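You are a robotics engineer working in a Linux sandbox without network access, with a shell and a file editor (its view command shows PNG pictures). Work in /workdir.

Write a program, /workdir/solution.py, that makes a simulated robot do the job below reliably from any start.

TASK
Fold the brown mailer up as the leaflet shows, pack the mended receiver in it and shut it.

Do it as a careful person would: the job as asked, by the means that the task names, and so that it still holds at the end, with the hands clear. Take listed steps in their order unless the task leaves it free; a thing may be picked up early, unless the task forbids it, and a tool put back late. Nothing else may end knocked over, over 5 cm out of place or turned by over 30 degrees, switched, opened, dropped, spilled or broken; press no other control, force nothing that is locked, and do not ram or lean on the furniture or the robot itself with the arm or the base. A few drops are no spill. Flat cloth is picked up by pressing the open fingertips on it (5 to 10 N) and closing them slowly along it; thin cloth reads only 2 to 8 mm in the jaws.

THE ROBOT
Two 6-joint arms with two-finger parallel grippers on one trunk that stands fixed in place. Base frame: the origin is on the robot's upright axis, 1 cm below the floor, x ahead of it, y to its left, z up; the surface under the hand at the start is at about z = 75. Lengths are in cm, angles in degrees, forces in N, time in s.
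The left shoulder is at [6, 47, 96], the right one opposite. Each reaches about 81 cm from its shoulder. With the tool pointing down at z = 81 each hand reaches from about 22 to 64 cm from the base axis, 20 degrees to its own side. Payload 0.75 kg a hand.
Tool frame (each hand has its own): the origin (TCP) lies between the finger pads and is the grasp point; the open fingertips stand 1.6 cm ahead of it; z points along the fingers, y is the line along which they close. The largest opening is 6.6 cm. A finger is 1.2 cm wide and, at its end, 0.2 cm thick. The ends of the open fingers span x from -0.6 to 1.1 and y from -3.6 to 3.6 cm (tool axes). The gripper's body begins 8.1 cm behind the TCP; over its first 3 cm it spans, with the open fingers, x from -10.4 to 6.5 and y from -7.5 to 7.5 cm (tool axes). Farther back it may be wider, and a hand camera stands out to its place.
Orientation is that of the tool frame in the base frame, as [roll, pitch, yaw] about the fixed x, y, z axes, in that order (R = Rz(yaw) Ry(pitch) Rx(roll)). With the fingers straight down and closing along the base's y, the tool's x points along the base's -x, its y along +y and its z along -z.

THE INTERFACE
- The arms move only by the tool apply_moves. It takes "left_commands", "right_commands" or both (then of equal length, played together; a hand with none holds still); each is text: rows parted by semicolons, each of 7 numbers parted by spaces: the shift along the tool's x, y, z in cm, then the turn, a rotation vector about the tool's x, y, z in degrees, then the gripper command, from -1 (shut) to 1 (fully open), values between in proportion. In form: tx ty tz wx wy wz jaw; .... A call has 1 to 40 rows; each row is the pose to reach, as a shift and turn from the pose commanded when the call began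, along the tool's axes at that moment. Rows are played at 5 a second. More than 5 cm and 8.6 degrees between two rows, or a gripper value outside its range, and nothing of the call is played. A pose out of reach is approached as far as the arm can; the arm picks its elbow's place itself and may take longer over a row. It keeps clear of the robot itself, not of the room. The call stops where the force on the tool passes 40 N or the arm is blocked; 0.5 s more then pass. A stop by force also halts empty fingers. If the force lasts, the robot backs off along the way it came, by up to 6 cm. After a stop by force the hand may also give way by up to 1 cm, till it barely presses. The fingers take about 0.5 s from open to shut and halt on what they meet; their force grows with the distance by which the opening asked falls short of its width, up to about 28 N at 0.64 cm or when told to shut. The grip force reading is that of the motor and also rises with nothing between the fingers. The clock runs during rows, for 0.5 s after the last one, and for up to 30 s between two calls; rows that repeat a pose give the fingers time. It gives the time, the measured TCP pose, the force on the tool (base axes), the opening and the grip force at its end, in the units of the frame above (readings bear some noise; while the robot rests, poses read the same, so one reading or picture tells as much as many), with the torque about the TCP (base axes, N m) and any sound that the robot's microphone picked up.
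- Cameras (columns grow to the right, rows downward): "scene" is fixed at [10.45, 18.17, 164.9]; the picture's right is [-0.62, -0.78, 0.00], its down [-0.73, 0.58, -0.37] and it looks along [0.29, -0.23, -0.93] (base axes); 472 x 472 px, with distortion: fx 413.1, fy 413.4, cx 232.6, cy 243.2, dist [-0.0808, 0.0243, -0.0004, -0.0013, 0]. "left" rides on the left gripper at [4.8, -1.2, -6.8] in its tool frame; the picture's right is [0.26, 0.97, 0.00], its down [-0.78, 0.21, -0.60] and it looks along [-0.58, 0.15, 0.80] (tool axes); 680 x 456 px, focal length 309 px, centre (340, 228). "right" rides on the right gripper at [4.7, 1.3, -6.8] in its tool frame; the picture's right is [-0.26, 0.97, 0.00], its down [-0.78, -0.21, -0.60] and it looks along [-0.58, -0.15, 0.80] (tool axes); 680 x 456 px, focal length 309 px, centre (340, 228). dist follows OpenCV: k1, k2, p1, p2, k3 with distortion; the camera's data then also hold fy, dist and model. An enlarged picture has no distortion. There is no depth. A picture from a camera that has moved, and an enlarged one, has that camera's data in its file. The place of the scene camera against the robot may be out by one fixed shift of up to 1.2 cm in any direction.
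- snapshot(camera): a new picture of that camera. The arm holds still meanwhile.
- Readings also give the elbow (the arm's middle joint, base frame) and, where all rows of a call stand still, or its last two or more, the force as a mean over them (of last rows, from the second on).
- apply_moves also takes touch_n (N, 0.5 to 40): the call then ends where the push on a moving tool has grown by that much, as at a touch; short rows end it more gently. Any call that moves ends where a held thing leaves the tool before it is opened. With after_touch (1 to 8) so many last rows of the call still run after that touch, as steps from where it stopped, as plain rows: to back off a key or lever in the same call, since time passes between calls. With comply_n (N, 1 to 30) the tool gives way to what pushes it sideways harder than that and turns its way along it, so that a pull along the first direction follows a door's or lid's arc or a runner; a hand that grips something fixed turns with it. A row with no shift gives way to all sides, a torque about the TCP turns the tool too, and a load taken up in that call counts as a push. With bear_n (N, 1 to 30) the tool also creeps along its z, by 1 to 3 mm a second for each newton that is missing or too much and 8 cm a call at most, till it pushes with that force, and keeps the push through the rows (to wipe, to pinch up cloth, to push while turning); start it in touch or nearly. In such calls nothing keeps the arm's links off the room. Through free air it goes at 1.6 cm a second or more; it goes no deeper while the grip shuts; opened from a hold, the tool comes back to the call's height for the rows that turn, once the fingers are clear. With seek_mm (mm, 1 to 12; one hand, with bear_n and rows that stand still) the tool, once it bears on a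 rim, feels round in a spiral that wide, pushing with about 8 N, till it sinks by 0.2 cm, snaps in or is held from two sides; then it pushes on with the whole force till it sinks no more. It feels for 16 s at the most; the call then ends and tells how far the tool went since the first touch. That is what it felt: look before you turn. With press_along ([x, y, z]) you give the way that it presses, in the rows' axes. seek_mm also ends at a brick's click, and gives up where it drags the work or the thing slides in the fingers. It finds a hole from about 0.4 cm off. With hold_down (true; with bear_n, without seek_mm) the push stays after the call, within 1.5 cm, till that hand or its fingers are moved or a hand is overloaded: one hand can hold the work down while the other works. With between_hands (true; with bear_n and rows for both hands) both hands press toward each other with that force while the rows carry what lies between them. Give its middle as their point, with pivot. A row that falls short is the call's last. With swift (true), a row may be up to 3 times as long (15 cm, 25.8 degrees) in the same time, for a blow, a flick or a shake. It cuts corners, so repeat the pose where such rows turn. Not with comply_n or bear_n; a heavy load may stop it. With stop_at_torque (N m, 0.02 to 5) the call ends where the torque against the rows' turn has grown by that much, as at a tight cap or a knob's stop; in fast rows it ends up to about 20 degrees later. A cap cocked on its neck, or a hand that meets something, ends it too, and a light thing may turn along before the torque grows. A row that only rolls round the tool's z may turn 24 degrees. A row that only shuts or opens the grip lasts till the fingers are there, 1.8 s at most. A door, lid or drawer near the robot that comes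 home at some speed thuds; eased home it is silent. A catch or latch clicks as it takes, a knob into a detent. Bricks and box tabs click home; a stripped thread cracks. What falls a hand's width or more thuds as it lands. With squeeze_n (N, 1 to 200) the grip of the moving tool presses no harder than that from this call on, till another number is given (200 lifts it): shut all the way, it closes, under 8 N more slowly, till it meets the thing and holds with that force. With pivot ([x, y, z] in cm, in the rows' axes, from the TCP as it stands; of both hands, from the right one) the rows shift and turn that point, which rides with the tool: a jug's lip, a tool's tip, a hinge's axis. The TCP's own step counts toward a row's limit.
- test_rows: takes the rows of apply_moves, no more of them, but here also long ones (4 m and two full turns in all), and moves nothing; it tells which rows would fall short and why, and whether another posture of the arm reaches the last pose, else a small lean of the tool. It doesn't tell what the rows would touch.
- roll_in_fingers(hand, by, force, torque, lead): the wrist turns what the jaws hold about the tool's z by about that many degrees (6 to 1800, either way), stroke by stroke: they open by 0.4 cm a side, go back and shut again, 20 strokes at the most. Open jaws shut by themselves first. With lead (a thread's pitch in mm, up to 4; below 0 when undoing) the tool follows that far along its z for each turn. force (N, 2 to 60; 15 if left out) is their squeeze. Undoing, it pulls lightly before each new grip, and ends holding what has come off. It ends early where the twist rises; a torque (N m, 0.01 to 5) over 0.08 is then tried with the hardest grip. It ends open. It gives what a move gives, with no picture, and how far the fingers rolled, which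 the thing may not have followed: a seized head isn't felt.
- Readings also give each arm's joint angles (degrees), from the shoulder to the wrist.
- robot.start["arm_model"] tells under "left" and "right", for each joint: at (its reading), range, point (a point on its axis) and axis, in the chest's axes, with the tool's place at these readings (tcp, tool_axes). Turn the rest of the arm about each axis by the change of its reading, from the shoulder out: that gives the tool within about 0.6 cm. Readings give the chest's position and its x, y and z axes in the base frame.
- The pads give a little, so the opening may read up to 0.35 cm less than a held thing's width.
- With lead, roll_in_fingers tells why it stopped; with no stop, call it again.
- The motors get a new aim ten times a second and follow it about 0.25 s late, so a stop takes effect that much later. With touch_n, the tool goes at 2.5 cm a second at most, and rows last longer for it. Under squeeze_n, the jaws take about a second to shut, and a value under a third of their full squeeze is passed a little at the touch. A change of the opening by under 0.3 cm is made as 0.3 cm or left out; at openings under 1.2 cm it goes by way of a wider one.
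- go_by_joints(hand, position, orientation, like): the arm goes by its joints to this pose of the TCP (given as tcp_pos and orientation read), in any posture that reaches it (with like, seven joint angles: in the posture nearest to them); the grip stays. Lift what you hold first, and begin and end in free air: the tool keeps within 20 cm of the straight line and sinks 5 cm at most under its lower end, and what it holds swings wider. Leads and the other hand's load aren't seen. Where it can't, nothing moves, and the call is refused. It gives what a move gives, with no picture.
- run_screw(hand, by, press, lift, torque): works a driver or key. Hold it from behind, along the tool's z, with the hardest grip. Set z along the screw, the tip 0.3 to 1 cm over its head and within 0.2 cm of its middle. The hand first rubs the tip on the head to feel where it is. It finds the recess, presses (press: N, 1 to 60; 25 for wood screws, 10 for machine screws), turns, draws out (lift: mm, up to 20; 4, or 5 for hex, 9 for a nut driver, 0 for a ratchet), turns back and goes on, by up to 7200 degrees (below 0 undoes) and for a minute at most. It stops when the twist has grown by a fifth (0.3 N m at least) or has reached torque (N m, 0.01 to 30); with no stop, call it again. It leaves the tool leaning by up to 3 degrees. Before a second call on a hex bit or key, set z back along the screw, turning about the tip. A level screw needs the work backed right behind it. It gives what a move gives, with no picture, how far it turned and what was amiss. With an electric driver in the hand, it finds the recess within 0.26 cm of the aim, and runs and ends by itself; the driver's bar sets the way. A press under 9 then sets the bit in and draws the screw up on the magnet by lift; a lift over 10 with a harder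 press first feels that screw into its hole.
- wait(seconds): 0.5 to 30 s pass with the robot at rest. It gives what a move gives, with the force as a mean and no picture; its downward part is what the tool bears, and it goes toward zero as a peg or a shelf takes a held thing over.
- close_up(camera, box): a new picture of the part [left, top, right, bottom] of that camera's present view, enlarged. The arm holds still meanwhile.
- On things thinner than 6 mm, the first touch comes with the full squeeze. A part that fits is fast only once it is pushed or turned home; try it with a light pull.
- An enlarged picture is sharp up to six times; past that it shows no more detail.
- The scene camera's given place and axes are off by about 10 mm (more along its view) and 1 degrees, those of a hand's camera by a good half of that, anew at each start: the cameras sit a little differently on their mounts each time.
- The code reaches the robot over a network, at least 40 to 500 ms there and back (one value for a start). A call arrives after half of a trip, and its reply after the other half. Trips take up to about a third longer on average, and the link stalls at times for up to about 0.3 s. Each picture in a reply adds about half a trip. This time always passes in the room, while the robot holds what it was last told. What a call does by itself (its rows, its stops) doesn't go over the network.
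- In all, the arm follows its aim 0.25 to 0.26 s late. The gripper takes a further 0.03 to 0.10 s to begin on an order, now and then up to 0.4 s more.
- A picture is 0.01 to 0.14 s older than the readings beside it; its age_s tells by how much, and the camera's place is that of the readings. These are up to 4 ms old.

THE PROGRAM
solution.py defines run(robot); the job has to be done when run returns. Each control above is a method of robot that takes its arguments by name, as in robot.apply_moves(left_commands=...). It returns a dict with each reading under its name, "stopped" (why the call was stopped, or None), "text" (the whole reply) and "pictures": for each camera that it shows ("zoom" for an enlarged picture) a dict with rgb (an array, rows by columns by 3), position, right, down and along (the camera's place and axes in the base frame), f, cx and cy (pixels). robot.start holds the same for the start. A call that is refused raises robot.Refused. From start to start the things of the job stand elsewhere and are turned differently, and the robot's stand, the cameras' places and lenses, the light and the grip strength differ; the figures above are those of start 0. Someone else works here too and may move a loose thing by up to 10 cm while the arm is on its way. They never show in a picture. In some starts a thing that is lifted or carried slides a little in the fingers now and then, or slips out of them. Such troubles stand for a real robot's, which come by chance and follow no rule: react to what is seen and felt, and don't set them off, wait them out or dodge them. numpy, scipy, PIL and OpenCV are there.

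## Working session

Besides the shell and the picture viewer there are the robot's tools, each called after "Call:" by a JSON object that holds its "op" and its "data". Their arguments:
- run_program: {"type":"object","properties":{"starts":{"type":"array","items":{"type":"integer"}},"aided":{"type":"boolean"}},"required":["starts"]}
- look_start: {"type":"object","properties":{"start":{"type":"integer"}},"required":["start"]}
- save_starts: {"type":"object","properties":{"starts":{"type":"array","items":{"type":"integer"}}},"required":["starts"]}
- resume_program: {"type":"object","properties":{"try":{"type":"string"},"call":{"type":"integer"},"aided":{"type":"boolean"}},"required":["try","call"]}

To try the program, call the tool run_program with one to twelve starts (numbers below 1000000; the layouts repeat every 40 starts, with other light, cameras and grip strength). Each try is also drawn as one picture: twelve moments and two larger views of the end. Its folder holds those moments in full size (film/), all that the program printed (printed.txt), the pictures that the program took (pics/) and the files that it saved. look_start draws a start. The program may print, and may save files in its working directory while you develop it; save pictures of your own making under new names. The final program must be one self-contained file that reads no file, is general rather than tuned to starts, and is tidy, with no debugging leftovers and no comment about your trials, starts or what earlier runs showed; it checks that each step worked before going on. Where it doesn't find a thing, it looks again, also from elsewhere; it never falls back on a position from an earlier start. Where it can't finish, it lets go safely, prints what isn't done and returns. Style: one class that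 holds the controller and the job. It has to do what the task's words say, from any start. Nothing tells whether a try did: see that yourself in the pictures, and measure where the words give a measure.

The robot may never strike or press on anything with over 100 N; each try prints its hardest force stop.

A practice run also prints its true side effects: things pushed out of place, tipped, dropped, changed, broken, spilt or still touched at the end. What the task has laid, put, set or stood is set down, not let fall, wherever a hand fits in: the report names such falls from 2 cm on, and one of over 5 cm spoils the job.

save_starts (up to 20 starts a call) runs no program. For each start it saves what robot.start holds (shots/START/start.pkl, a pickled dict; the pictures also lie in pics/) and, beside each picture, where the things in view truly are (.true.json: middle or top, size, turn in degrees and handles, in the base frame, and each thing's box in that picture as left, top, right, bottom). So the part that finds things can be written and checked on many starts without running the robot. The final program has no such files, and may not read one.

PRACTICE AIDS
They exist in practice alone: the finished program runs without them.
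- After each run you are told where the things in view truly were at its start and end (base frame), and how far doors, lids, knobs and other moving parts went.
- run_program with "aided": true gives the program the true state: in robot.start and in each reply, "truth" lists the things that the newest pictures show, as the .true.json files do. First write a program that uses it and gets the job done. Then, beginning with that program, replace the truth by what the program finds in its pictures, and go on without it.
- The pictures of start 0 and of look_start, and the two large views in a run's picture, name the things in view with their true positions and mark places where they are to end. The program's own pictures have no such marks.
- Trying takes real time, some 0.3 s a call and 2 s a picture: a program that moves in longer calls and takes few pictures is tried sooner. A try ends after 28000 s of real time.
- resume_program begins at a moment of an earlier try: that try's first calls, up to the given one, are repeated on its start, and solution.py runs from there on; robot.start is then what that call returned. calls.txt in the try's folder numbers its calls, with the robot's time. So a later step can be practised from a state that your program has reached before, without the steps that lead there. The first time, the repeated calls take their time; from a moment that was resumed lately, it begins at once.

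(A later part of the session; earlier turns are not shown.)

```bash
cd /workdir && ls && ls src dev && wc -l src/* dev/*.py && cat src/1_head.py
```

```text
dev
pics
runs
shots
show
solution.py
src
start0
tmp
dev:
__pycache__
ana.py
box.py
cal21.pkl
draw.py
exp_close.py
job.py
kin.py
lib.py
prim.py
search.py
vis.py
world.py

src:
1_head.py
2_vision.py
   399 src/1_head.py
   424 src/2_vision.py
    25 dev/ana.py
    71 dev/box.py
    29 dev/draw.py
    16 dev/exp_close.py
   380 dev/job.py
    29 dev/kin.py
    97 dev/lib.py
   131 dev/prim.py
    22 dev/search.py
    80 dev/vis.py
   121 dev/world.py
  1824 total
"""Folds the brown mailer, packs the mended receiver in it and shuts it.

Lengths are in cm, angles in degrees, forces in N. The work is planned in the mailer's own
frame: its origin lies on the table under the middle of the base panel, u runs to the right,
v toward the lid and z up. A hand's place is the point midway between its fingertips.
"""
import re

import cv2
import numpy as np
from scipy.ndimage import map_coordinates
from scipy.optimize import least_squares
from scipy.spatial.transform import Rotation

U, V, Z = np.eye(3)
HANDS = ('left', 'right')
SIDE = {'left': -1, 'right': 1}
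OTHER = {'left': 'right', 'right': 'left'}

# The gripper, in tool axes.
OPEN = 6.6
TIP = np.array([0.28, 0, 1.6])
FINGER_OUTLINE = np.array([[1.427, 4.804, -1.51], [0.776, 3.514, 1.6], [0.776, 3.3, 1.6],
                           [-0.204, 3.3, 1.6], [-1.27, 3.582, -1.51]])

# The soft joints: sag and give in degrees per N m, the lag from friction in degrees.
SAG = np.array([0, 0.16, 0.12, 0.7, 0.7, 0])
GIVE = np.degrees(1 / np.array([43, 265, 227, 78, 37, 10.4]))
LAG = np.array([0.15, 0.3, 0.25, 0.17, 0.2, 0.17])
LAG_PER_TORQUE = np.array([0, 0.08, 0.09, 0, 0, 0])
TRUNK_FRONT = 17.7

SQUARE = -90  # the mailer's yaw when its lid points straight away from the robot
CARD = 0.3
RECEIVER = np.array([4.4, 6.8, 2.4])
LID_HINGE = np.array([0, 5.15, 5.46])
LID_LENGTH = 9.94


def vec(*values):
    return np.array(values, float)


def unit(vector):
    return np.asarray(vector, float) / np.linalg.norm(vector)


def turn(axis, angle):
    return cv2.Rodrigues(unit(axis) * np.radians(angle))[0]


def radial(outward, angle):
    """The direction of a flap that pointed outward and has been raised by the angle."""
    return np.cos(np.radians(angle)) * outward + np.sin(np.radians(angle)) * Z


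def tool_axes(along, closing):
    z = unit(along)
    y = unit(closing - z * (closing @ z))
    return np.column_stack([np.cross(y, z), y, z])


def lean(hand, out, forward=0, spin=0):
    """Tool axes with the wrist leaning out to its own side and forward toward the lid.

    At spin 0 the jaws close along v and the camera is on the hand's own side; at -90 they
    close along u and the camera is on the robot's side.
    """
    side = SIDE[hand]
    along = -vec(side * np.tan(np.radians(out)), np.tan(np.radians(forward)), 1)
    return tool_axes(along, turn(Z, side * spin) @ (-side * V))


def way(at=None, axes=None, gap=None, finger=0, force=None, rows=1):
    """A waypoint; what is left out stays as it was. With a finger (+1, -1), at is its tip."""
    if finger:
        at = at - axes[:, 1] * finger * gap / 2
    if force is not None:
        force = force * np.ones(3)
    return {'pose': (at, axes, gap, force), 'rows': rows}


def blank_panels():
    """The flat blank: name -> (parent, a point on the hinge, the hinge's axis, outline)."""
    def across(half):
        return half + [(-u, v) for u, v in half[::-1] if u]

    def along(half):
        return half + [(u, -v) for u, v in half[::-1]]

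    ear = [(7.99, 5.45), (12.25, 5.45), (12.68, 5.9), (12.68, 8.65), (10.2, 10.1), (7.99, 10.25)]
    wing = [(7.21, 10.65), (7.9, 10.8), (8.6, 11.15), (9.25, 11.65), (10.15, 12.65), (11, 13.95),
            (11.57, 15), (11.57, 18.25), (7.21, 19.85)]
    front = [(0, -9.35), (0.55, -9.5), (0.95, -9.9), (1.12, -10.45), (8, -10.45), (8, -5.15)]
    tuck = [(6.75, 20.4), (6.75, 22.95), (6.58, 23.8), (6.1, 24.5), (5.39, 24.98), (4.5, 25.15)]
    panels = {
        'base': (None, 0 * V, U, across([(8.32, -5.15), (8.32, 5.15)])),
        'front': ('base', -5.15 * V, -U, across(front)),
        'back': ('base', 5.15 * V, U, across([(8, 5.15), (8, 10.46)])),
        'lid': ('back', 10.46 * V, U, across([(7.25, 10.46), (7.25, 20.4)])),
        'tuck': ('lid', 20.4 * V, U, across(tuck)),
    }
    for hand, side in SIDE.items():
        for name, parent, hinge, outline in (
                ('front ear', 'front', 7.99, [(u, -v) for u, v in ear[::-1]]),
                ('back ear', 'back', 7.99, ear),
                ('wing', 'lid', 7.21, wing),
                ('outer', 'base', 8.32, along([(8.32, -5.15), (8.85, -5.32), (13.63, -5.32)])),
                ('top', f'{hand} outer', 13.63, along([(13.63, -4.9), (14.31, -4.87)])),
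                ('inner', f'{hand} top', 14.31,
                 along([(14.31, -4.87), (19.33, -4.57), (19.33, -1.15), (19.63, -0.8)]))):
            panels[f'{hand} {name}'] = (parent, side * hinge * U, -side * V,
                                        [(side * u, v) for u, v in outline][::side])
    return {name: (parent, hinge + CARD / 2 * Z, axis, np.array([(u, v, 0.0) for u, v in outline]))
            for name, (parent, hinge, axis, outline) in panels.items()}


PANELS = blank_panels()


class MailerPacker:
    """The arms' controller, the cameras and the job."""

    def __init__(self, robot):
        self.robot = robot
        self.reading = robot.start
        self.origin, self.yaw = vec(35, 0, 74.5), SQUARE
        self.folds = dict.fromkeys(PANELS, 0.0)
        self.leaflet = None      # the line of its foot: x at y = 0, and slope
        self.table_side = None   # the line where the neighbouring table begins: y at x = 0, and slope
        self.arm_errors = {hand: np.zeros(18) for hand in HANDS}
        self.mounts = {hand: self.nominal_mount(hand) for hand in HANDS}
        self.table_colour = {}
        self.command, self.aim, self.lag, self.loaded_joints = {}, {}, {}, {}
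        self.carrying = False
        self.clicked = False
        self.sample_blank()

    # ---------------------------------------------------------------- the arms' model

    @staticmethod
    def forward(hand, joints):
        """The TCP, the tool's axes, and a point on and the axis of each joint."""
        side = SIDE[hand]
        shoulder = vec(6, -47 * side, 96)
        frames = [np.eye(3)]
        local = (side * Z, V, V, side * Z, V, side * Z)
        for axis, angle in zip(local, joints):
            frames.append(frames[-1] @ turn(axis, angle))
        elbow = shoulder + frames[2] @ vec(5.955, 0, 30)
        wrist = elbow + 30 * frames[3][:, 2]
        return (wrist + 19.97 * frames[6][:, 2], frames[6],
                np.array([shoulder, shoulder, elbow, wrist, wrist, wrist]),
                np.array([frame @ axis for frame, axis in zip(frames, local)]))

    @staticmethod
    def inverse(hand, tcp, axes):
        side = SIDE[hand]
        wrist = tcp - 19.97 * axes[:, 2] - vec(6, -47 * side, 96)
        upper, offset = np.hypot(30, 5.955), np.arctan2(5.955, 30)
        cosine = (wrist @ wrist - upper ** 2 - 900) / (60 * upper)
        if abs(cosine) > 1:
            raise RuntimeError(f'the {hand} arm cannot reach that far')
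        bend = np.arccos(cosine)
        pan, lift, elbow = np.degrees([
            np.arctan2(wrist[1], wrist[0]),
            np.arctan2(np.hypot(*wrist[:2]), wrist[2]) - offset
            - np.arctan2(30 * np.sin(bend), upper + 30 * cosine),
            bend + offset])
        rest = (turn(Z, pan) @ turn(V, lift + elbow)).T @ axes
        twist, nod, roll = np.degrees([np.arctan2(rest[1, 2], rest[0, 2]),
                                       np.arccos(np.clip(rest[2, 2], -1, 1)),
                                       np.arctan2(rest[2, 1], -rest[2, 0])])
        return vec(side * pan, lift, elbow, side * twist, nod, side * roll)

    def statics(self, hand, joints):
        """The Jacobian at the TCP, and the torque of the arm's weight about each joint (N m)."""
        tcp, axes, points, joint_axes = self.forward(hand, joints)
        _, shoulder, elbow, wrist = points[:4]
        centres = np.array([shoulder, shoulder + 0.69 * (elbow - shoulder),
                            elbow + 0.45 * (wrist - elbow), elbow + 0.86 * (wrist - elbow),
                            wrist + axes @ vec(0, 0, 4.7), wrist + axes @ vec(-1.5, 0, 10.5)])
        carried = np.triu(np.ones((6, 6))) * vec(0, 0.79, 0.32, 0.41, 0.12, 0.6)
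        levers = carried @ centres - carried.sum(1)[:, None] * points
        weight = 0.0981 * (levers[:, 0] * joint_axes[:, 1] - levers[:, 1] * joint_axes[:, 0])
        return np.vstack([np.cross(joint_axes, tcp - points).T, joint_axes.T]), weight

    @staticmethod
    def with_errors(errors, tcp, axes, jacobian, weight):
        """Applies an arm's errors: joint offsets, tool shift, tool turn, bending under weight."""
        change = jacobian @ np.radians(errors[:6] + errors[12:] * weight)
        axes = cv2.Rodrigues(change[3:])[0] @ axes
        return tcp + change[:3] + axes @ errors[6:9], axes @ cv2.Rodrigues(np.radians(errors[9:12]))[0]

    def true_pose(self, hand, tcp, axes):
        """Where the tool truly is when the motors read this pose."""
        statics = self.statics(hand, self.inverse(hand, tcp, axes))
        return self.with_errors(self.arm_errors[hand], tcp, axes, *statics)

    def joints_for(self, hand, at, axes):
        """The motor angles that truly bring the fingertips to a pose in the mailer's frame."""
        goal_axes = self.rotation() @ axes
        goal = self.to_base(at) - goal_axes @ TIP
        tcp, axes = goal, goal_axes
        for _ in range(2):
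            true_tcp, true_axes = self.true_pose(hand, tcp, axes)
            tcp, axes = tcp + goal - true_tcp, goal_axes @ true_axes.T @ axes
        return self.inverse(hand, tcp, axes)

    def read_pose(self, hand):
        axes = Rotation.from_euler('xyz', self.reading[f'{hand}_orientation'], degrees=True)
        return vec(*self.reading[f'{hand}_tcp_pos']), axes.as_matrix()

    def fingertips(self, hand):
        """The hand's true pose in the mailer's frame."""
        tcp, axes = self.true_pose(hand, *self.read_pose(hand))
        return self.to_mailer(tcp + axes @ TIP), self.rotation().T @ axes

    def gap(self, hand):
        return self.reading[f'{hand}_finger_gap']

    @staticmethod
    def hand_parts(hand, gap):
        """The corners of fingers, rail, camera, bracket and wrist, from the fingertips."""
        def block(xs, ys, zs):
            return np.array([(x, y, z) for x in xs for y in ys for z in zs], float) - TIP

        finger = np.vstack([block((-0.2, 0.78), (0, 0.21), (1.6,)),
                            block((-2, 1.85), (0.46, 2.3), (-3.6,)),
                            block((-2.65, 2.7), (0.6, 2.6), (-5, -7.6))]) + gap / 2 * V
        lens = 1.4 * SIDE[hand]
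        return [finger, finger * vec(1, -1, 1),
                block((-3.2, 2), (-7.5, 7.5), (-8.1, -10.8)),
                block((4.2, 6.5), (lens - 1.1, lens + 1.1), (-7, -9.4)),
                block((-11, -5.5), (-2.4, 2.4), (-10.5, -15)),
                block((-3, 3), (-3, 3), (-10.8, -22))]

    def room_for(self, hand, at, axes, gap):
        """Roughly how many cm a pose in the base frame keeps from joint stops and fixed things."""
        try:
            pan, _, elbow, twist, nod, roll = self.inverse(hand, at - axes @ TIP, axes)
        except RuntimeError:
            return -10
        x, y, z = (np.vstack(self.hand_parts(hand, gap)) @ axes.T + at - self.origin[2] * Z).T
        return min((70 - pan) / 2, (elbow - 18) / 6, (172 - abs(twist)) / 5, (nod - 9) / 3,
                   (172 - abs(roll)) / 5,
                   np.maximum(x - TRUNK_FRONT, z - 15).min(),
                   (self.leaflet_x(y) + 0.27 * z - x).min(),
                   np.maximum(y - self.side_y(x) + 4, z - 8).min())

    # ---------------------------------------------------------------- the mailer's frame

    def rotation(self):
        return turn(Z, self.yaw)

    def to_base(self, points):
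        return points @ self.rotation().T + self.origin

    def to_mailer(self, points):
        return (points - self.origin) @ self.rotation()

    def squared(self):
        """Turns what is meant square to the robot into the mailer's frame."""
        return turn(Z, SQUARE - self.yaw)

    def leaflet_x(self, y):
        return self.leaflet[0] + self.leaflet[1] * y

    def side_y(self, x):
        return self.table_side[0] + self.table_side[1] * x

    def reframe(self, x, y, yaw, z=None):
        """Puts the mailer's frame elsewhere; the hands' aims stay where they are in the room."""
        places = {hand: self.to_base(aim[0]) for hand, aim in self.aim.items()}
        change = turn(Z, self.yaw - yaw)
        self.origin, self.yaw = vec(x, y, self.origin[2] if z is None else z), yaw
        for hand, (_, axes, gap, force) in self.aim.items():
            self.aim[hand] = (self.to_mailer(places[hand]), change @ axes, gap, change @ force)

    # ---------------------------------------------------------------- moving

    def call(self, control, **arguments):
        reply = getattr(self.robot, control)(**arguments)
        if 'left_tcp_pos' in reply:
            self.reading = reply
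        self.clicked |= bool(re.search(r'heard:.*click', reply['text']))
        return reply

    def set_command(self, hand, tcp, axes):
        """Rows count from the commanded pose, which a stop changes: this makes it known again."""
        angles = Rotation.from_matrix(axes).as_euler('xyz', degrees=True)
        try:
            self.call('go_by_joints', hand=hand, position=tcp.tolist(), orientation=angles.tolist())
            self.command[hand] = (tcp, axes)
        except self.robot.Refused:
            self.command[hand] = self.read_pose(hand)

    def take_over(self):
        """Goes on from wherever the hands are."""
        for hand in HANDS:
            self.set_command(hand, *self.read_pose(hand))
            self.aim[hand] = (*self.fingertips(hand), min(self.gap(hand), OPEN), np.zeros(3))
            self.lag[hand] = np.zeros(6)
            self.loaded_joints[hand] = self.inverse(hand, *self.read_pose(hand))

    def play(self, rows, **options):
        """Plays each hand's rows of (TCP, axes, gap), given in the base frame."""
        count, done = len(next(iter(rows.values()))), 0
        while done < count:
            commands = {}
            for hand, poses in rows.items():
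                start, frame = self.command[hand]
                numbers = [(*(tcp - start) @ frame,
                            *Rotation.from_matrix(frame.T @ axes).as_rotvec(degrees=True),
                            np.clip(2 * gap / OPEN - 1, -1, 1))
                           for tcp, axes, gap in poses[done:done + 40]]
                commands[f'{hand}_commands'] = ';'.join(
                    ' '.join(f'{number:.4f}' for number in row) for row in numbers)
            reply = self.call('apply_moves', **commands, **options)
            stopped = reply['stopped'] or ''
            # Card that snaps between the fingers is reported like a loss of the held thing.
            card_snapped = 'left the tool' in stopped and not self.carrying
            if stopped and not card_snapped or 'out of reach' in reply['text']:
                self.take_over()
                raise RuntimeError(stopped or 'a pose was out of reach')
            done = min(count, done + (int(re.search(r'row (\d+)', stopped)[1]) if stopped else 40))
            for hand, poses in rows.items():
                self.command[hand] = poses[done - 1][:2]
            if card_snapped:
                for hand in HANDS:
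                    self.set_command(hand, *self.command[hand])

    def interpolate(self, ways, step, swing):
        """Cuts the hands' waypoints into rows of (place, axes, gap, force), easing in at the end."""
        rows = {hand: [] for hand in ways}
        starts = {hand: self.aim[hand] for hand in ways}
        legs = max(map(len, ways.values()))
        for leg in range(legs):
            ends, turns, count, longest = {}, {}, 1, 0
            for hand, points in ways.items():
                point, start = points[min(leg, len(points) - 1)], starts[hand]
                end = ends[hand] = [old if new is None else new for old, new in zip(start, point['pose'])]
                turns[hand] = Rotation.from_matrix(start[1].T @ end[1]).as_rotvec()
                longest = max(longest, np.linalg.norm(end[0] - start[0]))
                count = max(count, point['rows'], longest / step, abs(end[2] - start[2]) / 1.65,
                            np.degrees(np.linalg.norm(turns[hand])) / swing,
                            np.linalg.norm(end[3] - start[3]) / 3)
            count = int(np.ceil(count - 1e-6))
            easing = count - vec(0.45, 0.2, 0.07) if leg == legs - 1 and longest > 0.9 * count else []
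            for share in np.r_[1:count, easing, count] / count:
                for hand in ways:
                    at, _, gap, force = (old + (new - old) * share
                                         for old, new in zip(starts[hand], ends[hand]))
                    axes = starts[hand][1] @ cv2.Rodrigues(turns[hand] * share)[0]
                    rows[hand].append((at, axes, gap, force))
            starts = ends
        return rows

    def compensate(self, hand, at, axes, gap, force, resting):
        """The command that makes the soft arm reach a pose and push there with the force."""
        joints = self.joints_for(hand, at, axes)
        jacobian, weight = self.statics(hand, joints)
        wrench = np.r_[self.rotation() @ force, self.rotation() @ np.cross(axes @ TIP, force)] / 100
        loaded = joints + GIVE * (jacobian.T @ wrench)
        if not resting:
            self.lag[hand] = np.clip(self.lag[hand] + (loaded - self.loaded_joints[hand]) / 0.05, -1, 1)
        self.loaded_joints[hand] = loaded
        lag = self.lag[hand] * (LAG + LAG_PER_TORQUE * abs(weight))
        return (*self.forward(hand, loaded - SAG * weight + lag)[:2], gap)

    def move_both(self, ways, step=1.5, swing=6.0, dwell=1, resting=None, **options):
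        """Takes the hands through their waypoints, by at most step cm and swing degrees a row."""
        rows = self.interpolate(ways, step, swing)
        commands = {hand: [self.compensate(hand, *row, hand == resting) for row in poses + poses[-1:] * dwell]
                    for hand, poses in rows.items()}
        self.aim.update({hand: poses[-1] for hand, poses in rows.items()})
        self.play(commands, **options)

    def move(self, hand, *points, **options):
        """Moves one hand; if the other holds the mailer down, it braces against the push."""
        other = OTHER[hand]
        bearing = self.aim[other][3][2]
        ways = {hand: points}
        if bearing < -5:
            pushes = [point['pose'][3] for point in points]
            ways[other] = [way() if push is None else way(force=vec(*-0.8 * push[:2], bearing))
                           for push in pushes]
        self.move_both(ways, resting=other, **options)

    def backed_off(self, hand, distance):
        at, axes = self.aim[hand][:2]
        return way(at - distance * axes[:, 2])

    def stand_by(self, *hands):
        """Takes free hands to where their cameras overlook the mailer from the sides."""
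        self.move_both({hand: [way(self.squared() @ vec(19 * SIDE[hand], -1, 18),
                                   self.squared() @ lean(hand, -5), OPEN, force=0)]
                        for hand in hands}, step=3, swing=7.5, dwell=2)
```

```bash
cd /workdir && cat src/2_vision.py
```

```text
    # ---------------------------------------------------------------- cameras

    @staticmethod
    def nominal_mount(hand):
        """A hand camera in tool axes; a camera's axes are its right, down and along."""
        side = SIDE[hand]
        along, right = unit([-0.5764, -0.153 * side, 0.8027]), vec(-0.256 * side, 0.9667, 0)
        return {'position': vec(4.77, 1.28 * side, -6.78), 'axes': tool_axes(along, np.cross(along, right))}

    @staticmethod
    def project(view, points):
        x, y, depth = ((points - view['position']) @ view['axes']).T
        depth = np.maximum(depth, 0.5)
        x, y = x / depth, y / depth
        if 'dist' in view:
            k1, k2, p1, p2, k3 = view['dist']
            r2 = np.minimum(x * x + y * y, 1.5)
            scale = 1 + k1 * r2 + k2 * r2 ** 2 + k3 * r2 ** 3
            x, y = (x * scale + 2 * p1 * x * y + p2 * (r2 + 2 * x * x),
                    y * scale + 2 * p2 * x * y + p1 * (r2 + 2 * y * y))
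        return np.array([view['f'] * x + view['cx'] - 0.5,
                         view.get('fy', view['f']) * y + view['cy'] - 0.5]).T

    @staticmethod
    def nudged(view, change):
        """The view with its camera shifted and turned by six numbers."""
        return {**view, 'position': view['position'] + change[:3],
                'axes': view['axes'] @ cv2.Rodrigues(np.radians(change[3:]))[0]}

    @staticmethod
    def sample(image, pixels, outside=0.0):
        return map_coordinates(image, [pixels[..., 1], pixels[..., 0]], order=1, cval=outside)

    def on_level(self, view, pixels, height):
        """Where the rays through the pixels meet a level that high over the table."""
        rays = np.stack([(pixels[..., 0] + 0.5 - view['cx']) / view['f'],
                         (pixels[..., 1] + 0.5 - view['cy']) / view['f'],
                         np.ones(pixels.shape[:-1])], -1) @ view['axes'].T
        drop = view['position'][2] - self.origin[2] - height
        return view['position'] + rays * drop / np.maximum(-rays[..., 2:], 1e-3)

    def place_camera(self, view):
        hand = view['camera']
        tcp, axes = self.true_pose(hand, *view['read pose'])
        view.update(position=tcp + axes @ self.mounts[hand]['position'], axes=axes @ self.mounts[hand]['axes'])

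    def snapshot(self, camera):
        """A picture with its camera's place and its maps of brightness and of warmth of colour."""
        view = dict(self.call('snapshot', camera=camera)['pictures'][camera], camera=camera)
        view['axes'] = np.column_stack([view['right'], view['down'], view['along']])
        if camera in HANDS:
            view['read pose'] = self.read_pose(camera)
            self.place_camera(view)
        return self.with_colours(view)

    @staticmethod
    def with_colours(view):
        red, green, blue = cv2.split(cv2.GaussianBlur(view['rgb'].astype(np.float32), (0, 0), 0.7))
        unclipped = np.where(red > 248, np.maximum(red, 0.95 * green * green / (blue + 1)), red)
        view['bright'] = (red + green + blue) / 3
        view['warm'] = (unclipped - blue) / (unclipped + blue + 12)
        return view

    def classes(self, view):
        """Soft masks of what looks like card, and of what is lit and looks unlike it."""
        warm, bright = self.table_colour.get(view['camera'], (-0.04, np.percentile(view['bright'], 65)))
        card = np.clip((view['warm'] - warm - 0.12) / 0.08, 0, 1)
        light = view['bright'] / bright
        return card * np.clip((light - 0.2) / 0.1, 0, 1), (1 - card) * np.clip((light - 0.3) / 0.25, 0, 1)

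    def table_grid(self, spacing):
        """Points on the table: rows run along x, columns along y."""
        x, y = np.meshgrid(np.arange(-10, 85, spacing), np.arange(-55, 60, spacing), indexing='ij')
        return np.stack([x, y, np.full(x.shape, self.origin[2])], -1)

    # ---------------------------------------------------------------- the flat blank as a gauge

    def sample_blank(self):
        """Draws a map of the blank's panels and spreads points along their edges."""
        self.panel_map = np.full((1200, 1200), -1, np.int32)
        points, tangents, owners = [], [], []
        for index, (_, _, _, outline) in enumerate(PANELS.values()):
            cv2.fillPoly(self.panel_map, [np.int32(np.round(20 * outline[:, 1::-1] + 600))], index)
            for start, end in zip(outline, np.roll(outline, -1, 0)):
                count = int(np.linalg.norm(end - start) / 0.6)
                points += [start + (end - start) * (i + 0.5) / count for i in range(count)]
                tangents += [unit(end - start)] * count
                owners += [index] * count
        self.edges = np.array(points), np.array(tangents), np.array(owners)
        free = self.panel_at(self.edges[0] + 0.6 * np.cross(tangents, Z)) < 0
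        self.rim = self.edges[0][free] + CARD * Z, self.edges[1][free]

    def panel_at(self, points):
        cells = np.clip(20 * points[..., :2] + 600.5, 0, 1199).astype(int)
        return self.panel_map[cells[..., 0], cells[..., 1]]

    def find_blank(self, views):
        """Matches the blank's shape to the table as seen from above; tells how well it fits."""
        grid, evidence = self.table_grid(0.5), 0
        for view in views:
            card, other = self.classes(view)
            trust = 1 if view['camera'] == 'scene' else 0.4
            evidence = evidence + trust * self.sample(card - other, self.project(view, grid))
        span = np.arange(-30, 30.1, 0.5)
        patch = np.stack(np.meshgrid(span, span, [0.0], indexing='ij'), -1)[:, :, 0]
        matches = []
        for yaw in range(SQUARE - 180, SQUARE + 180, 3):
            shape = np.float32(self.panel_at(patch @ turn(Z, yaw)) >= 0)
            around = cv2.dilate(shape, cv2.getStructuringElement(cv2.MORPH_ELLIPSE, (15, 15))) - shape
            scores = cv2.matchTemplate(np.float32(np.clip(evidence, -1, 1)),
                                       shape / shape.sum() - around / around.sum(), cv2.TM_CCORR)
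            row, column = np.unravel_index(scores.argmax(), scores.shape)
            matches.append((scores.max() / 2, *grid[row + 60, column + 60, :2], yaw))
        score, x, y, yaw = max(matches)
        if score > 0.35:
            self.reframe(x, y, yaw)
        return score > 0.35

    def outline_in(self, view, points, tangents):
        """An outline's pixels, and the direction to its left in the picture."""
        pixels = self.project(view, points)
        along = self.project(view, points + 0.02 * tangents) - pixels
        return pixels, along[:, ::-1] * (-1, 1) / (np.linalg.norm(along, axis=1)[:, None] + 1e-9)

    def best_shift(self, image, pixels, normals, reach, width):
        """The shift in the picture at which the image rises most across the outline."""
        span = np.arange(-reach, reach + 1, 2)
        shifts = np.stack(np.meshgrid(span, span), -1).reshape(-1, 1, 2)
        rise = (self.sample(image, pixels + shifts + width * normals, np.nan)
                - self.sample(image, pixels + shifts - width * normals, np.nan))
        return shifts[np.nansum(np.clip(rise, -0.6, 0.6), 1).argmax(), 0]

    @staticmethod
    def peaks(strength, preference, offsets):
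        """Each row's preferred peak, to a fraction of a pixel, and its preference."""
        rows, best = np.arange(len(strength)), preference.argmax(1)
        inner = np.clip(best, 1, len(offsets) - 2)
        before, at, after = (strength[rows, inner + i] for i in (-1, 0, 1))
        fraction = np.clip(0.25 * (before - after) / np.minimum(before - 2 * at + after, -1e-3), -0.5, 0.5)
        return offsets[inner] + fraction, preference[rows, best] * (best == inner)

    def fit_camera(self, view, points, found, normals, start, stiffness, tolerance):
        def misfit(change):
            across = ((self.project(self.nudged(view, change), points) - found) * normals).sum(1)
            return np.r_[across, change * stiffness]
        return least_squares(misfit, start, loss='cauchy', f_scale=tolerance, max_nfev=15)

    def fit_mount(self, hand, views):
        """Finds how a hand camera sits from the outline of its own open fingers."""
        bright = np.max([view['bright'] for view in views], 0)
        camera = {**views[0], **self.nominal_mount(hand)}
        points, tangents = [], []
        for finger in (1, -1):
            corners = FINGER_OUTLINE * vec(1, finger, 1)
            for start, end in zip(corners[[0, 2, 3]], corners[[1, 3, 4]]):
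                points += [start + (end - start) * share for share in np.linspace(0.1, 0.9, 13)]
                tangents += [unit(end - start) * finger] * 13
        points, tangents, change = np.array(points), np.array(tangents), np.zeros(6)
        for search, reach in ((70, 6), (10, 5), (0, 4), (0, 3)):
            pixels, normals = self.outline_in(self.nudged(camera, change), points, tangents)
            for finger in np.split(np.arange(len(points)), 2):
                pixels[finger] += self.best_shift(np.log(bright + 8), pixels[finger], normals[finger], search, 3)
            offsets = np.arange(-reach, reach + 0.1, 0.5)
            across = self.sample(bright, pixels[:, None] + offsets[:, None] * normals[:, None], np.nan)
            rise = np.nan_to_num(across[:, 3:] - across[:, :-3])
            offset, strength = self.peaks(rise, rise, offsets[:-3] + 0.75)
            good = strength > 10
            found = pixels + offset[:, None] * normals
            change = self.fit_camera(camera, points[good], found[good], normals[good], change, 1, 1 + search).x
        fitted = self.nudged(camera, change)
        self.mounts[hand] = {'position': fitted['position'], 'axes': fitted['axes']}

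    def gauge_camera(self, view):
        """A camera's pose in the mailer's frame, from the flat blank's rim, with its weights."""
        points, tangents = self.to_base(self.rim[0]), self.rim[1] @ self.rotation().T
        card, other = self.classes(view)
        shift = self.best_shift(np.where(card + other > 0.5, other - card, np.nan),
                                *self.outline_in(view, points[::2], tangents[::2]), 60, 7)
        change = np.r_[0, 0, 0, np.degrees(vec(shift[1], -shift[0], 0) / view['f']) * 0.85]
        tint = view['warm'] * view['bright']
        for reach in (30, 20, 12, 8, 5, 3, 3):
            pixels, normals = self.outline_in(self.nudged(view, change), points, tangents)
            offsets = np.arange(-reach - 3, reach + 3.1, 0.5)
            across = pixels[:, None] + offsets[:, None] * normals[:, None]
            tints = self.sample(tint, across)
            fall = tints[:, 4:-8] - tints[:, 8:-4]
            is_rim = (self.sample(card, across[:, :-12]) > 0.5) & (self.sample(other, across[:, 12:]) > 0.3)
            offset, strength = self.peaks(fall, fall * is_rim / (1 + (offsets[6:-6] / reach) ** 2), offsets[6:-6])
            good = strength > 3
            if good.sum() < 50:
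                return None
            found = pixels + offset[:, None] * normals
            fit = self.fit_camera(view, points[good], found[good], normals[good], change,
                                  np.repeat([0.08, 0.016], 3) * reach, reach / 5)
            change = fit.x
        if np.median(abs(fit.fun)) > 0.45:
            return None
        spread = 2 * np.linalg.pinv(fit.jac.T @ fit.jac) + np.diag(np.repeat([0.04, 0.1], 3) ** 2)
        fitted = self.nudged(view, change)
        return (self.to_mailer(fitted['position']), self.rotation().T @ fitted['axes'],
                np.linalg.inv(np.linalg.cholesky(spread)))

    def fit_arms(self, views):
        """Solves for both arms' errors and the blank's pose; tells whether the views agree."""
        gauged = []
        for view in views:
            self.place_camera(view)
            hand, measured = view['camera'], self.gauge_camera(view)
            if measured:
                statics = self.statics(hand, self.inverse(hand, *view['read pose']))
                gauged.append((hand, (*view['read pose'], *statics), *measured))
        usual = np.tile(np.repeat([1.5, 0.15, 0.5, 0.3], [6, 3, 3, 6]), 2)

        def misfit(values):
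            errors, rotation = dict(zip(HANDS, np.split(values[4:], 2))), turn(Z, values[3])
            misfits = []
            for hand, arm, position, axes, weights in gauged:
                tcp, tool = self.with_errors(errors[hand], *arm)
                shift = tcp + tool @ self.mounts[hand]['position'] - values[:3] - rotation @ position
                twist = Rotation.from_matrix((rotation @ axes).T @ tool @ self.mounts[hand]['axes'])
                misfits += list(weights @ np.r_[shift, twist.as_rotvec(degrees=True)])
            return np.r_[misfits, values[4:] / usual]

        start = np.concatenate([self.origin, [self.yaw], *self.arm_errors.values()])
        fit = least_squares(misfit, start, loss='soft_l1', f_scale=2, max_nfev=25)
        self.arm_errors = dict(zip(HANDS, np.split(fit.x[4:], 2)))
        self.reframe(*fit.x[[0, 1, 3, 2]])
        agreeing = [hand for (hand, *_), rest in zip(gauged, fit.fun[:-36].reshape(-1, 6))
                    if np.linalg.norm(rest) < 8]
        return min(map(agreeing.count, HANDS)) >= 6

    def note_table_colour(self, views):
        around = self.to_base(self.rim[0] + 4 * np.cross(self.rim[1], Z))
        for camera in {view['camera'] for view in views}:
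            colours = []
            for view in (view for view in views if view['camera'] == camera):
                pixels = self.project(view, around)
                pixels = pixels[self.sample(self.classes(view)[1], pixels) > 0.6]
                colours += zip(self.sample(view['warm'], pixels), self.sample(view['bright'], pixels))
            if len(colours) > 20:
                self.table_colour[camera] = np.median(colours, 0)

    def survey_table(self, views):
        """Finds the foot of the leaflet behind and the seam to the wooden table on the right."""
        grid, layers = self.table_grid(0.25), []
        for view in views:
            self.place_camera(view)
            warm, bright = self.table_colour[view['camera']]
            unlike = np.maximum((view['warm'] - warm) / 0.09, np.log((view['bright'] + 1) / bright) / 0.4)
            unlike = np.where(view['bright'] > 0.55 * bright, np.clip(unlike, 0, 1), np.nan)
            layers.append(self.sample(unlike, self.project(view, grid), np.nan))
        seen = np.isfinite(layers).sum(0)
        unlike = np.where(seen > 0, np.nansum(layers, 0) / np.maximum(seen, 1), np.nan)
        unlike[cv2.dilate(np.uint8(self.panel_at(self.to_mailer(grid)) >= 0), np.ones((5, 5))) > 0] = np.nan

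        def border(outward, sideways, distances, span):
            best = (0, 0, 0)
            for slope in np.tan(np.radians(np.arange(-12, 12.1, 1))):
                points = (np.add.outer(distances, slope * (span - span.mean()))[..., None] * outward
                          + span[:, None] * sideways)
                strips = self.sample(unlike, 4 * (points - grid[0, 0])[..., 1::-1], np.nan)
                rise = sum(np.nansum(strips[4 + i:len(strips) - 4 + i] - strips[4 - i:-4 - i], 1) for i in (1, 2, 4))
                rise = (rise / 3 - 0.5 * np.nansum(strips[:-8], 1)) / len(span)
                best = max(best, (rise.max(), distances[4 + rise.argmax()] - slope * span.mean(), slope))
            if best[0] < 0.12:
                raise RuntimeError('the free part of the table could not be made out')
            return outward.sum() * vec(*best[1:])

        self.table_side = border(-V, U, np.arange(5, 54, 0.25), np.arange(26, 58, 0.5))
        self.leaflet = border(U, V, np.arange(48, 80, 0.25), self.side_y(60) + np.arange(21, 55, 0.5))

    # ---------------------------------------------------------------- following the folds

    def weigh(self, view, thing, other):
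        """Adds to a view what a shape gains by covering a pixel, and its edges at two scales."""
        unsure = cv2.morphologyEx(np.uint8(view['bright'] < 0.2 * self.table_colour[view['camera']][1]),
                                  cv2.MORPH_OPEN, np.ones((7, 7)))
        for hand in HANDS:
            at, axes = self.fingertips(hand)
            parts = self.hand_parts(hand, self.gap(hand))
            for part in parts[:2] if hand == view['camera'] else parts:
                corners = self.project(view, self.to_base(part @ axes.T + at))
                cv2.fillConvexPoly(unsure, cv2.convexHull(np.int32(corners)), 1)
        view['clear'] = np.float32(1 - cv2.dilate(unsure, np.ones((9, 9))))
        view['gain'] = np.float32((thing - other) * view['clear'])
        view['slopes'] = {}
        for blur in (1, 3):
            layers = cv2.GaussianBlur(cv2.merge([np.log(view['bright'] + 10), 2 * view['warm']]), (0, 0), blur)
            across, down = (cv2.Sobel(layers, -1, *order) * blur / 8 for order in ((1, 0), (0, 1)))
            view['slopes'][blur] = cv2.merge([(across * across).sum(2), (across * down).sum(2),
                                              (down * down).sum(2), view['clear']])
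        return view

    def mailer_view(self, view):
        card, other = self.classes(view)
        height, width = card.shape
        x, y, _ = self.on_level(view, np.stack(np.meshgrid(range(width), range(height)), -1), 0).transpose(2, 0, 1)
        on_table = (x < self.leaflet_x(y) - 0.5) & (y > self.side_y(x) + 0.5) & (y < self.side_y(x) + 75)
        return self.weigh(view, card * np.where(on_table, 1, 0.1), other)

    @staticmethod
    def panel_frames(folds):
        """Each panel's rotation and shift from the flat blank."""
        frames = {None: (np.eye(3), np.zeros(3))}
        for name, (parent, hinge, axis, _) in PANELS.items():
            rotation, shift = frames[parent]
            fold = turn(axis, folds[name])
            frames[name] = (rotation @ fold, shift + rotation @ (hinge - fold @ hinge))
        return tuple(np.array(part) for part in zip(*(frames[name] for name in PANELS)))

    def shape_score(self, view, polygons, points, tangents, blur):
        """How well a shape covers the right pixels and lays its edges on the picture's edges."""
        mask = np.zeros(view['gain'].shape, np.uint8)
        for polygon in polygons:
            cv2.fillPoly(mask, [np.int32(16 * polygon)], 1, shift=4)
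        cover = cv2.mean(view['gain'], mask)[0] * cv2.countNonZero(mask)
        pixels = self.project(view, points)
        dx, dy = (self.project(view, points + 0.6 * tangents) - pixels).T
        xx, xy, yy, clear = cv2.remap(view['slopes'][blur], np.float32(pixels[None]), None, cv2.INTER_LINEAR)[0].T
        length = np.hypot(dx, dy) + 1e-6
        slope = np.sqrt(np.maximum(xx * dy * dy - 2 * xy * dx * dy + yy * dx * dx, 0)) / length
        return cover + 4 * (clear * length * (slope / (slope + 0.05) - 0.3)).sum()

    def mailer_score(self, views, state, blur):
        rotations, shifts = self.panel_frames(state)
        placed = turn(Z, state['yaw'])
        rotations, shifts = placed @ rotations, shifts @ placed.T + vec(state['x'], state['y'], self.origin[2])
        flat, tangents, owners = (np.concatenate([part, part]) for part in self.edges)
        flat[len(flat) // 2:, 2] = CARD
        points = np.einsum('nij,nj->ni', rotations[owners], flat) + shifts[owners]
        tangents = np.einsum('nij,nj->ni', rotations[owners], tangents)
        faces = [(panel[3] + height * Z) @ rotation.T + shift
                 for panel, rotation, shift in zip(PANELS.values(), rotations, shifts) for height in (0.04, 0.26)]
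        cuts = np.cumsum([len(face) for face in faces])[:-1]
        local = (points - shifts[:, None]) @ rotations
        score = 0
        for view in views:
            eye = (view['position'] - shifts[:, None]) @ rotations
            share = (CARD / 2 - eye[..., 2]) / (local[..., 2] - eye[..., 2] + 1e-9)
            crossed = self.panel_at(eye + share[..., None] * (local - eye)) == np.arange(len(PANELS))[:, None]
            shown = ~(crossed & (share > 0) & (share < 1)).any(0)
            polygons = np.split(self.project(view, np.vstack(faces)), cuts)
            score += self.shape_score(view, polygons, points[shown], tangents[shown], blur)
        return score

    @staticmethod
    def climb(score, state, steps, scales):
        """Betters the state one value at a time, in ever finer steps."""
        for scale in scales:
            blur = 3 if scale > 1 else 1
            best = score(state, blur)
            for name, step in steps.items():
                for direction in (scale, -scale):
                    for stride in range(8):
                        trial = {**state, name: state[name] + direction * step}
                        value = score(trial, blur)
                        if value < best + 0.5:
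                            break
                        state, best = trial, value
                    if stride:
                        break
        return state

    def fit_mailer(self, views, guesses):
        """The mailer's pose and folds; guesses holds lists of other folds that are worth a try."""
        def score(state, blur):
            return self.mailer_score(views, state, blur)

        state = {**self.folds, 'x': self.origin[0], 'y': self.origin[1], 'yaw': self.yaw}
        steps = {'x': 0.15, 'y': 0.15, 'yaw': 0.8}
        for scales in ((4, 2), (2,)):
            for options in guesses:
                state = max([state] + [{**state, **option} for option in options], key=lambda s: score(s, 3))
            state = self.climb(score, state, steps, scales)
        steps.update({name: 2 for options in guesses for name in options[0]})
        return self.climb(score, state, steps, (2, 1, 0.5, 0.25))

    def look(self, *hinges, guesses=(), cameras=HANDS):
        """Measures where the mailer is, and how far the named hinges are folded."""
        views = [self.mailer_view(self.snapshot(camera)) for camera in cameras]
        guesses = [[{name: angle} for angle in range(-20, 125, 5)] for name in hinges] + list(guesses)
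        state = self.fit_mailer(views, guesses)
        self.reframe(state['x'], state['y'], state['yaw'])
        self.folds = {name: state[name] for name in PANELS}

    # ---------------------------------------------------------------- finding the receiver

    def receiver_score(self, view, state, blur):
        rotation = turn(Z, state['yaw'])
        centre = vec(state['x'], state['y'], self.origin[2] + RECEIVER[2] / 2)
        signs = np.array([(x, y, z) for z in (1, -1) for x, y in ((1, 1), (-1, 1), (-1, -1), (1, -1))])
        corners = signs * RECEIVER / 2 @ rotation.T + centre
        sides = np.roll(corners[:4], -1, 0) - corners[:4]
        points = np.vstack([corners[:4] + share * sides for share in np.linspace(0.1, 0.9, 9)])
        tangents = np.tile([unit(side) for side in sides], (9, 1))
        outline = cv2.convexHull(np.float32(self.project(view, corners)))
        return self.shape_score(view, [outline], points, tangents, blur), cv2.contourArea(outline)

    def spot_receiver(self, view):
        """The place and yaw of the blue thing of the receiver's size on this table, or None."""
        warm, bright = self.table_colour[view['camera']]
        blue = np.clip((warm - view['warm'] - 0.1) / 0.1, 0, 1)
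        light = view['bright'] / bright
        count, blobs = cv2.connectedComponents(cv2.dilate(np.uint8(blue > 0.9), np.ones((5, 5))))
        found = []
        for label in range(1, count):
            pixels = np.argwhere((blobs == label) & (blue > 0.5))[:, ::-1]
            x, y, _ = self.on_level(view, (pixels.min(0) + pixels.max(0)) / 2, RECEIVER[2] / 2)
            if len(pixels) < 40 or not (10 < x < self.leaflet_x(y) + 12 and -6 < y - self.side_y(x) < 75):
                continue
            thing = cv2.fillConvexPoly(np.zeros_like(blue), cv2.convexHull(np.int32(pixels)), 1)
            self.weigh(view, thing, (1 - thing) * np.clip((light - 0.3) / 0.4, 0, 1))

            def score(state, blur):
                return self.receiver_score(view, state, blur)[0]

            state = {'x': x, 'y': y}
            for scales in ((4, 2), (4, 2, 1, 0.5)):
                state = max(({**state, 'yaw': yaw} for yaw in range(0, 180, 10)), key=lambda s: score(s, 3))
                state = self.climb(score, state, {'x': 0.15, 'y': 0.15, 'yaw': 2}, scales)
            value, area = self.receiver_score(view, state, 1)
            found.append((value / max(area, thing.sum()), state['x'], state['y'], state['yaw']))
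        return max(found)[1:] if found and max(found)[0] > 0.45 else None
```

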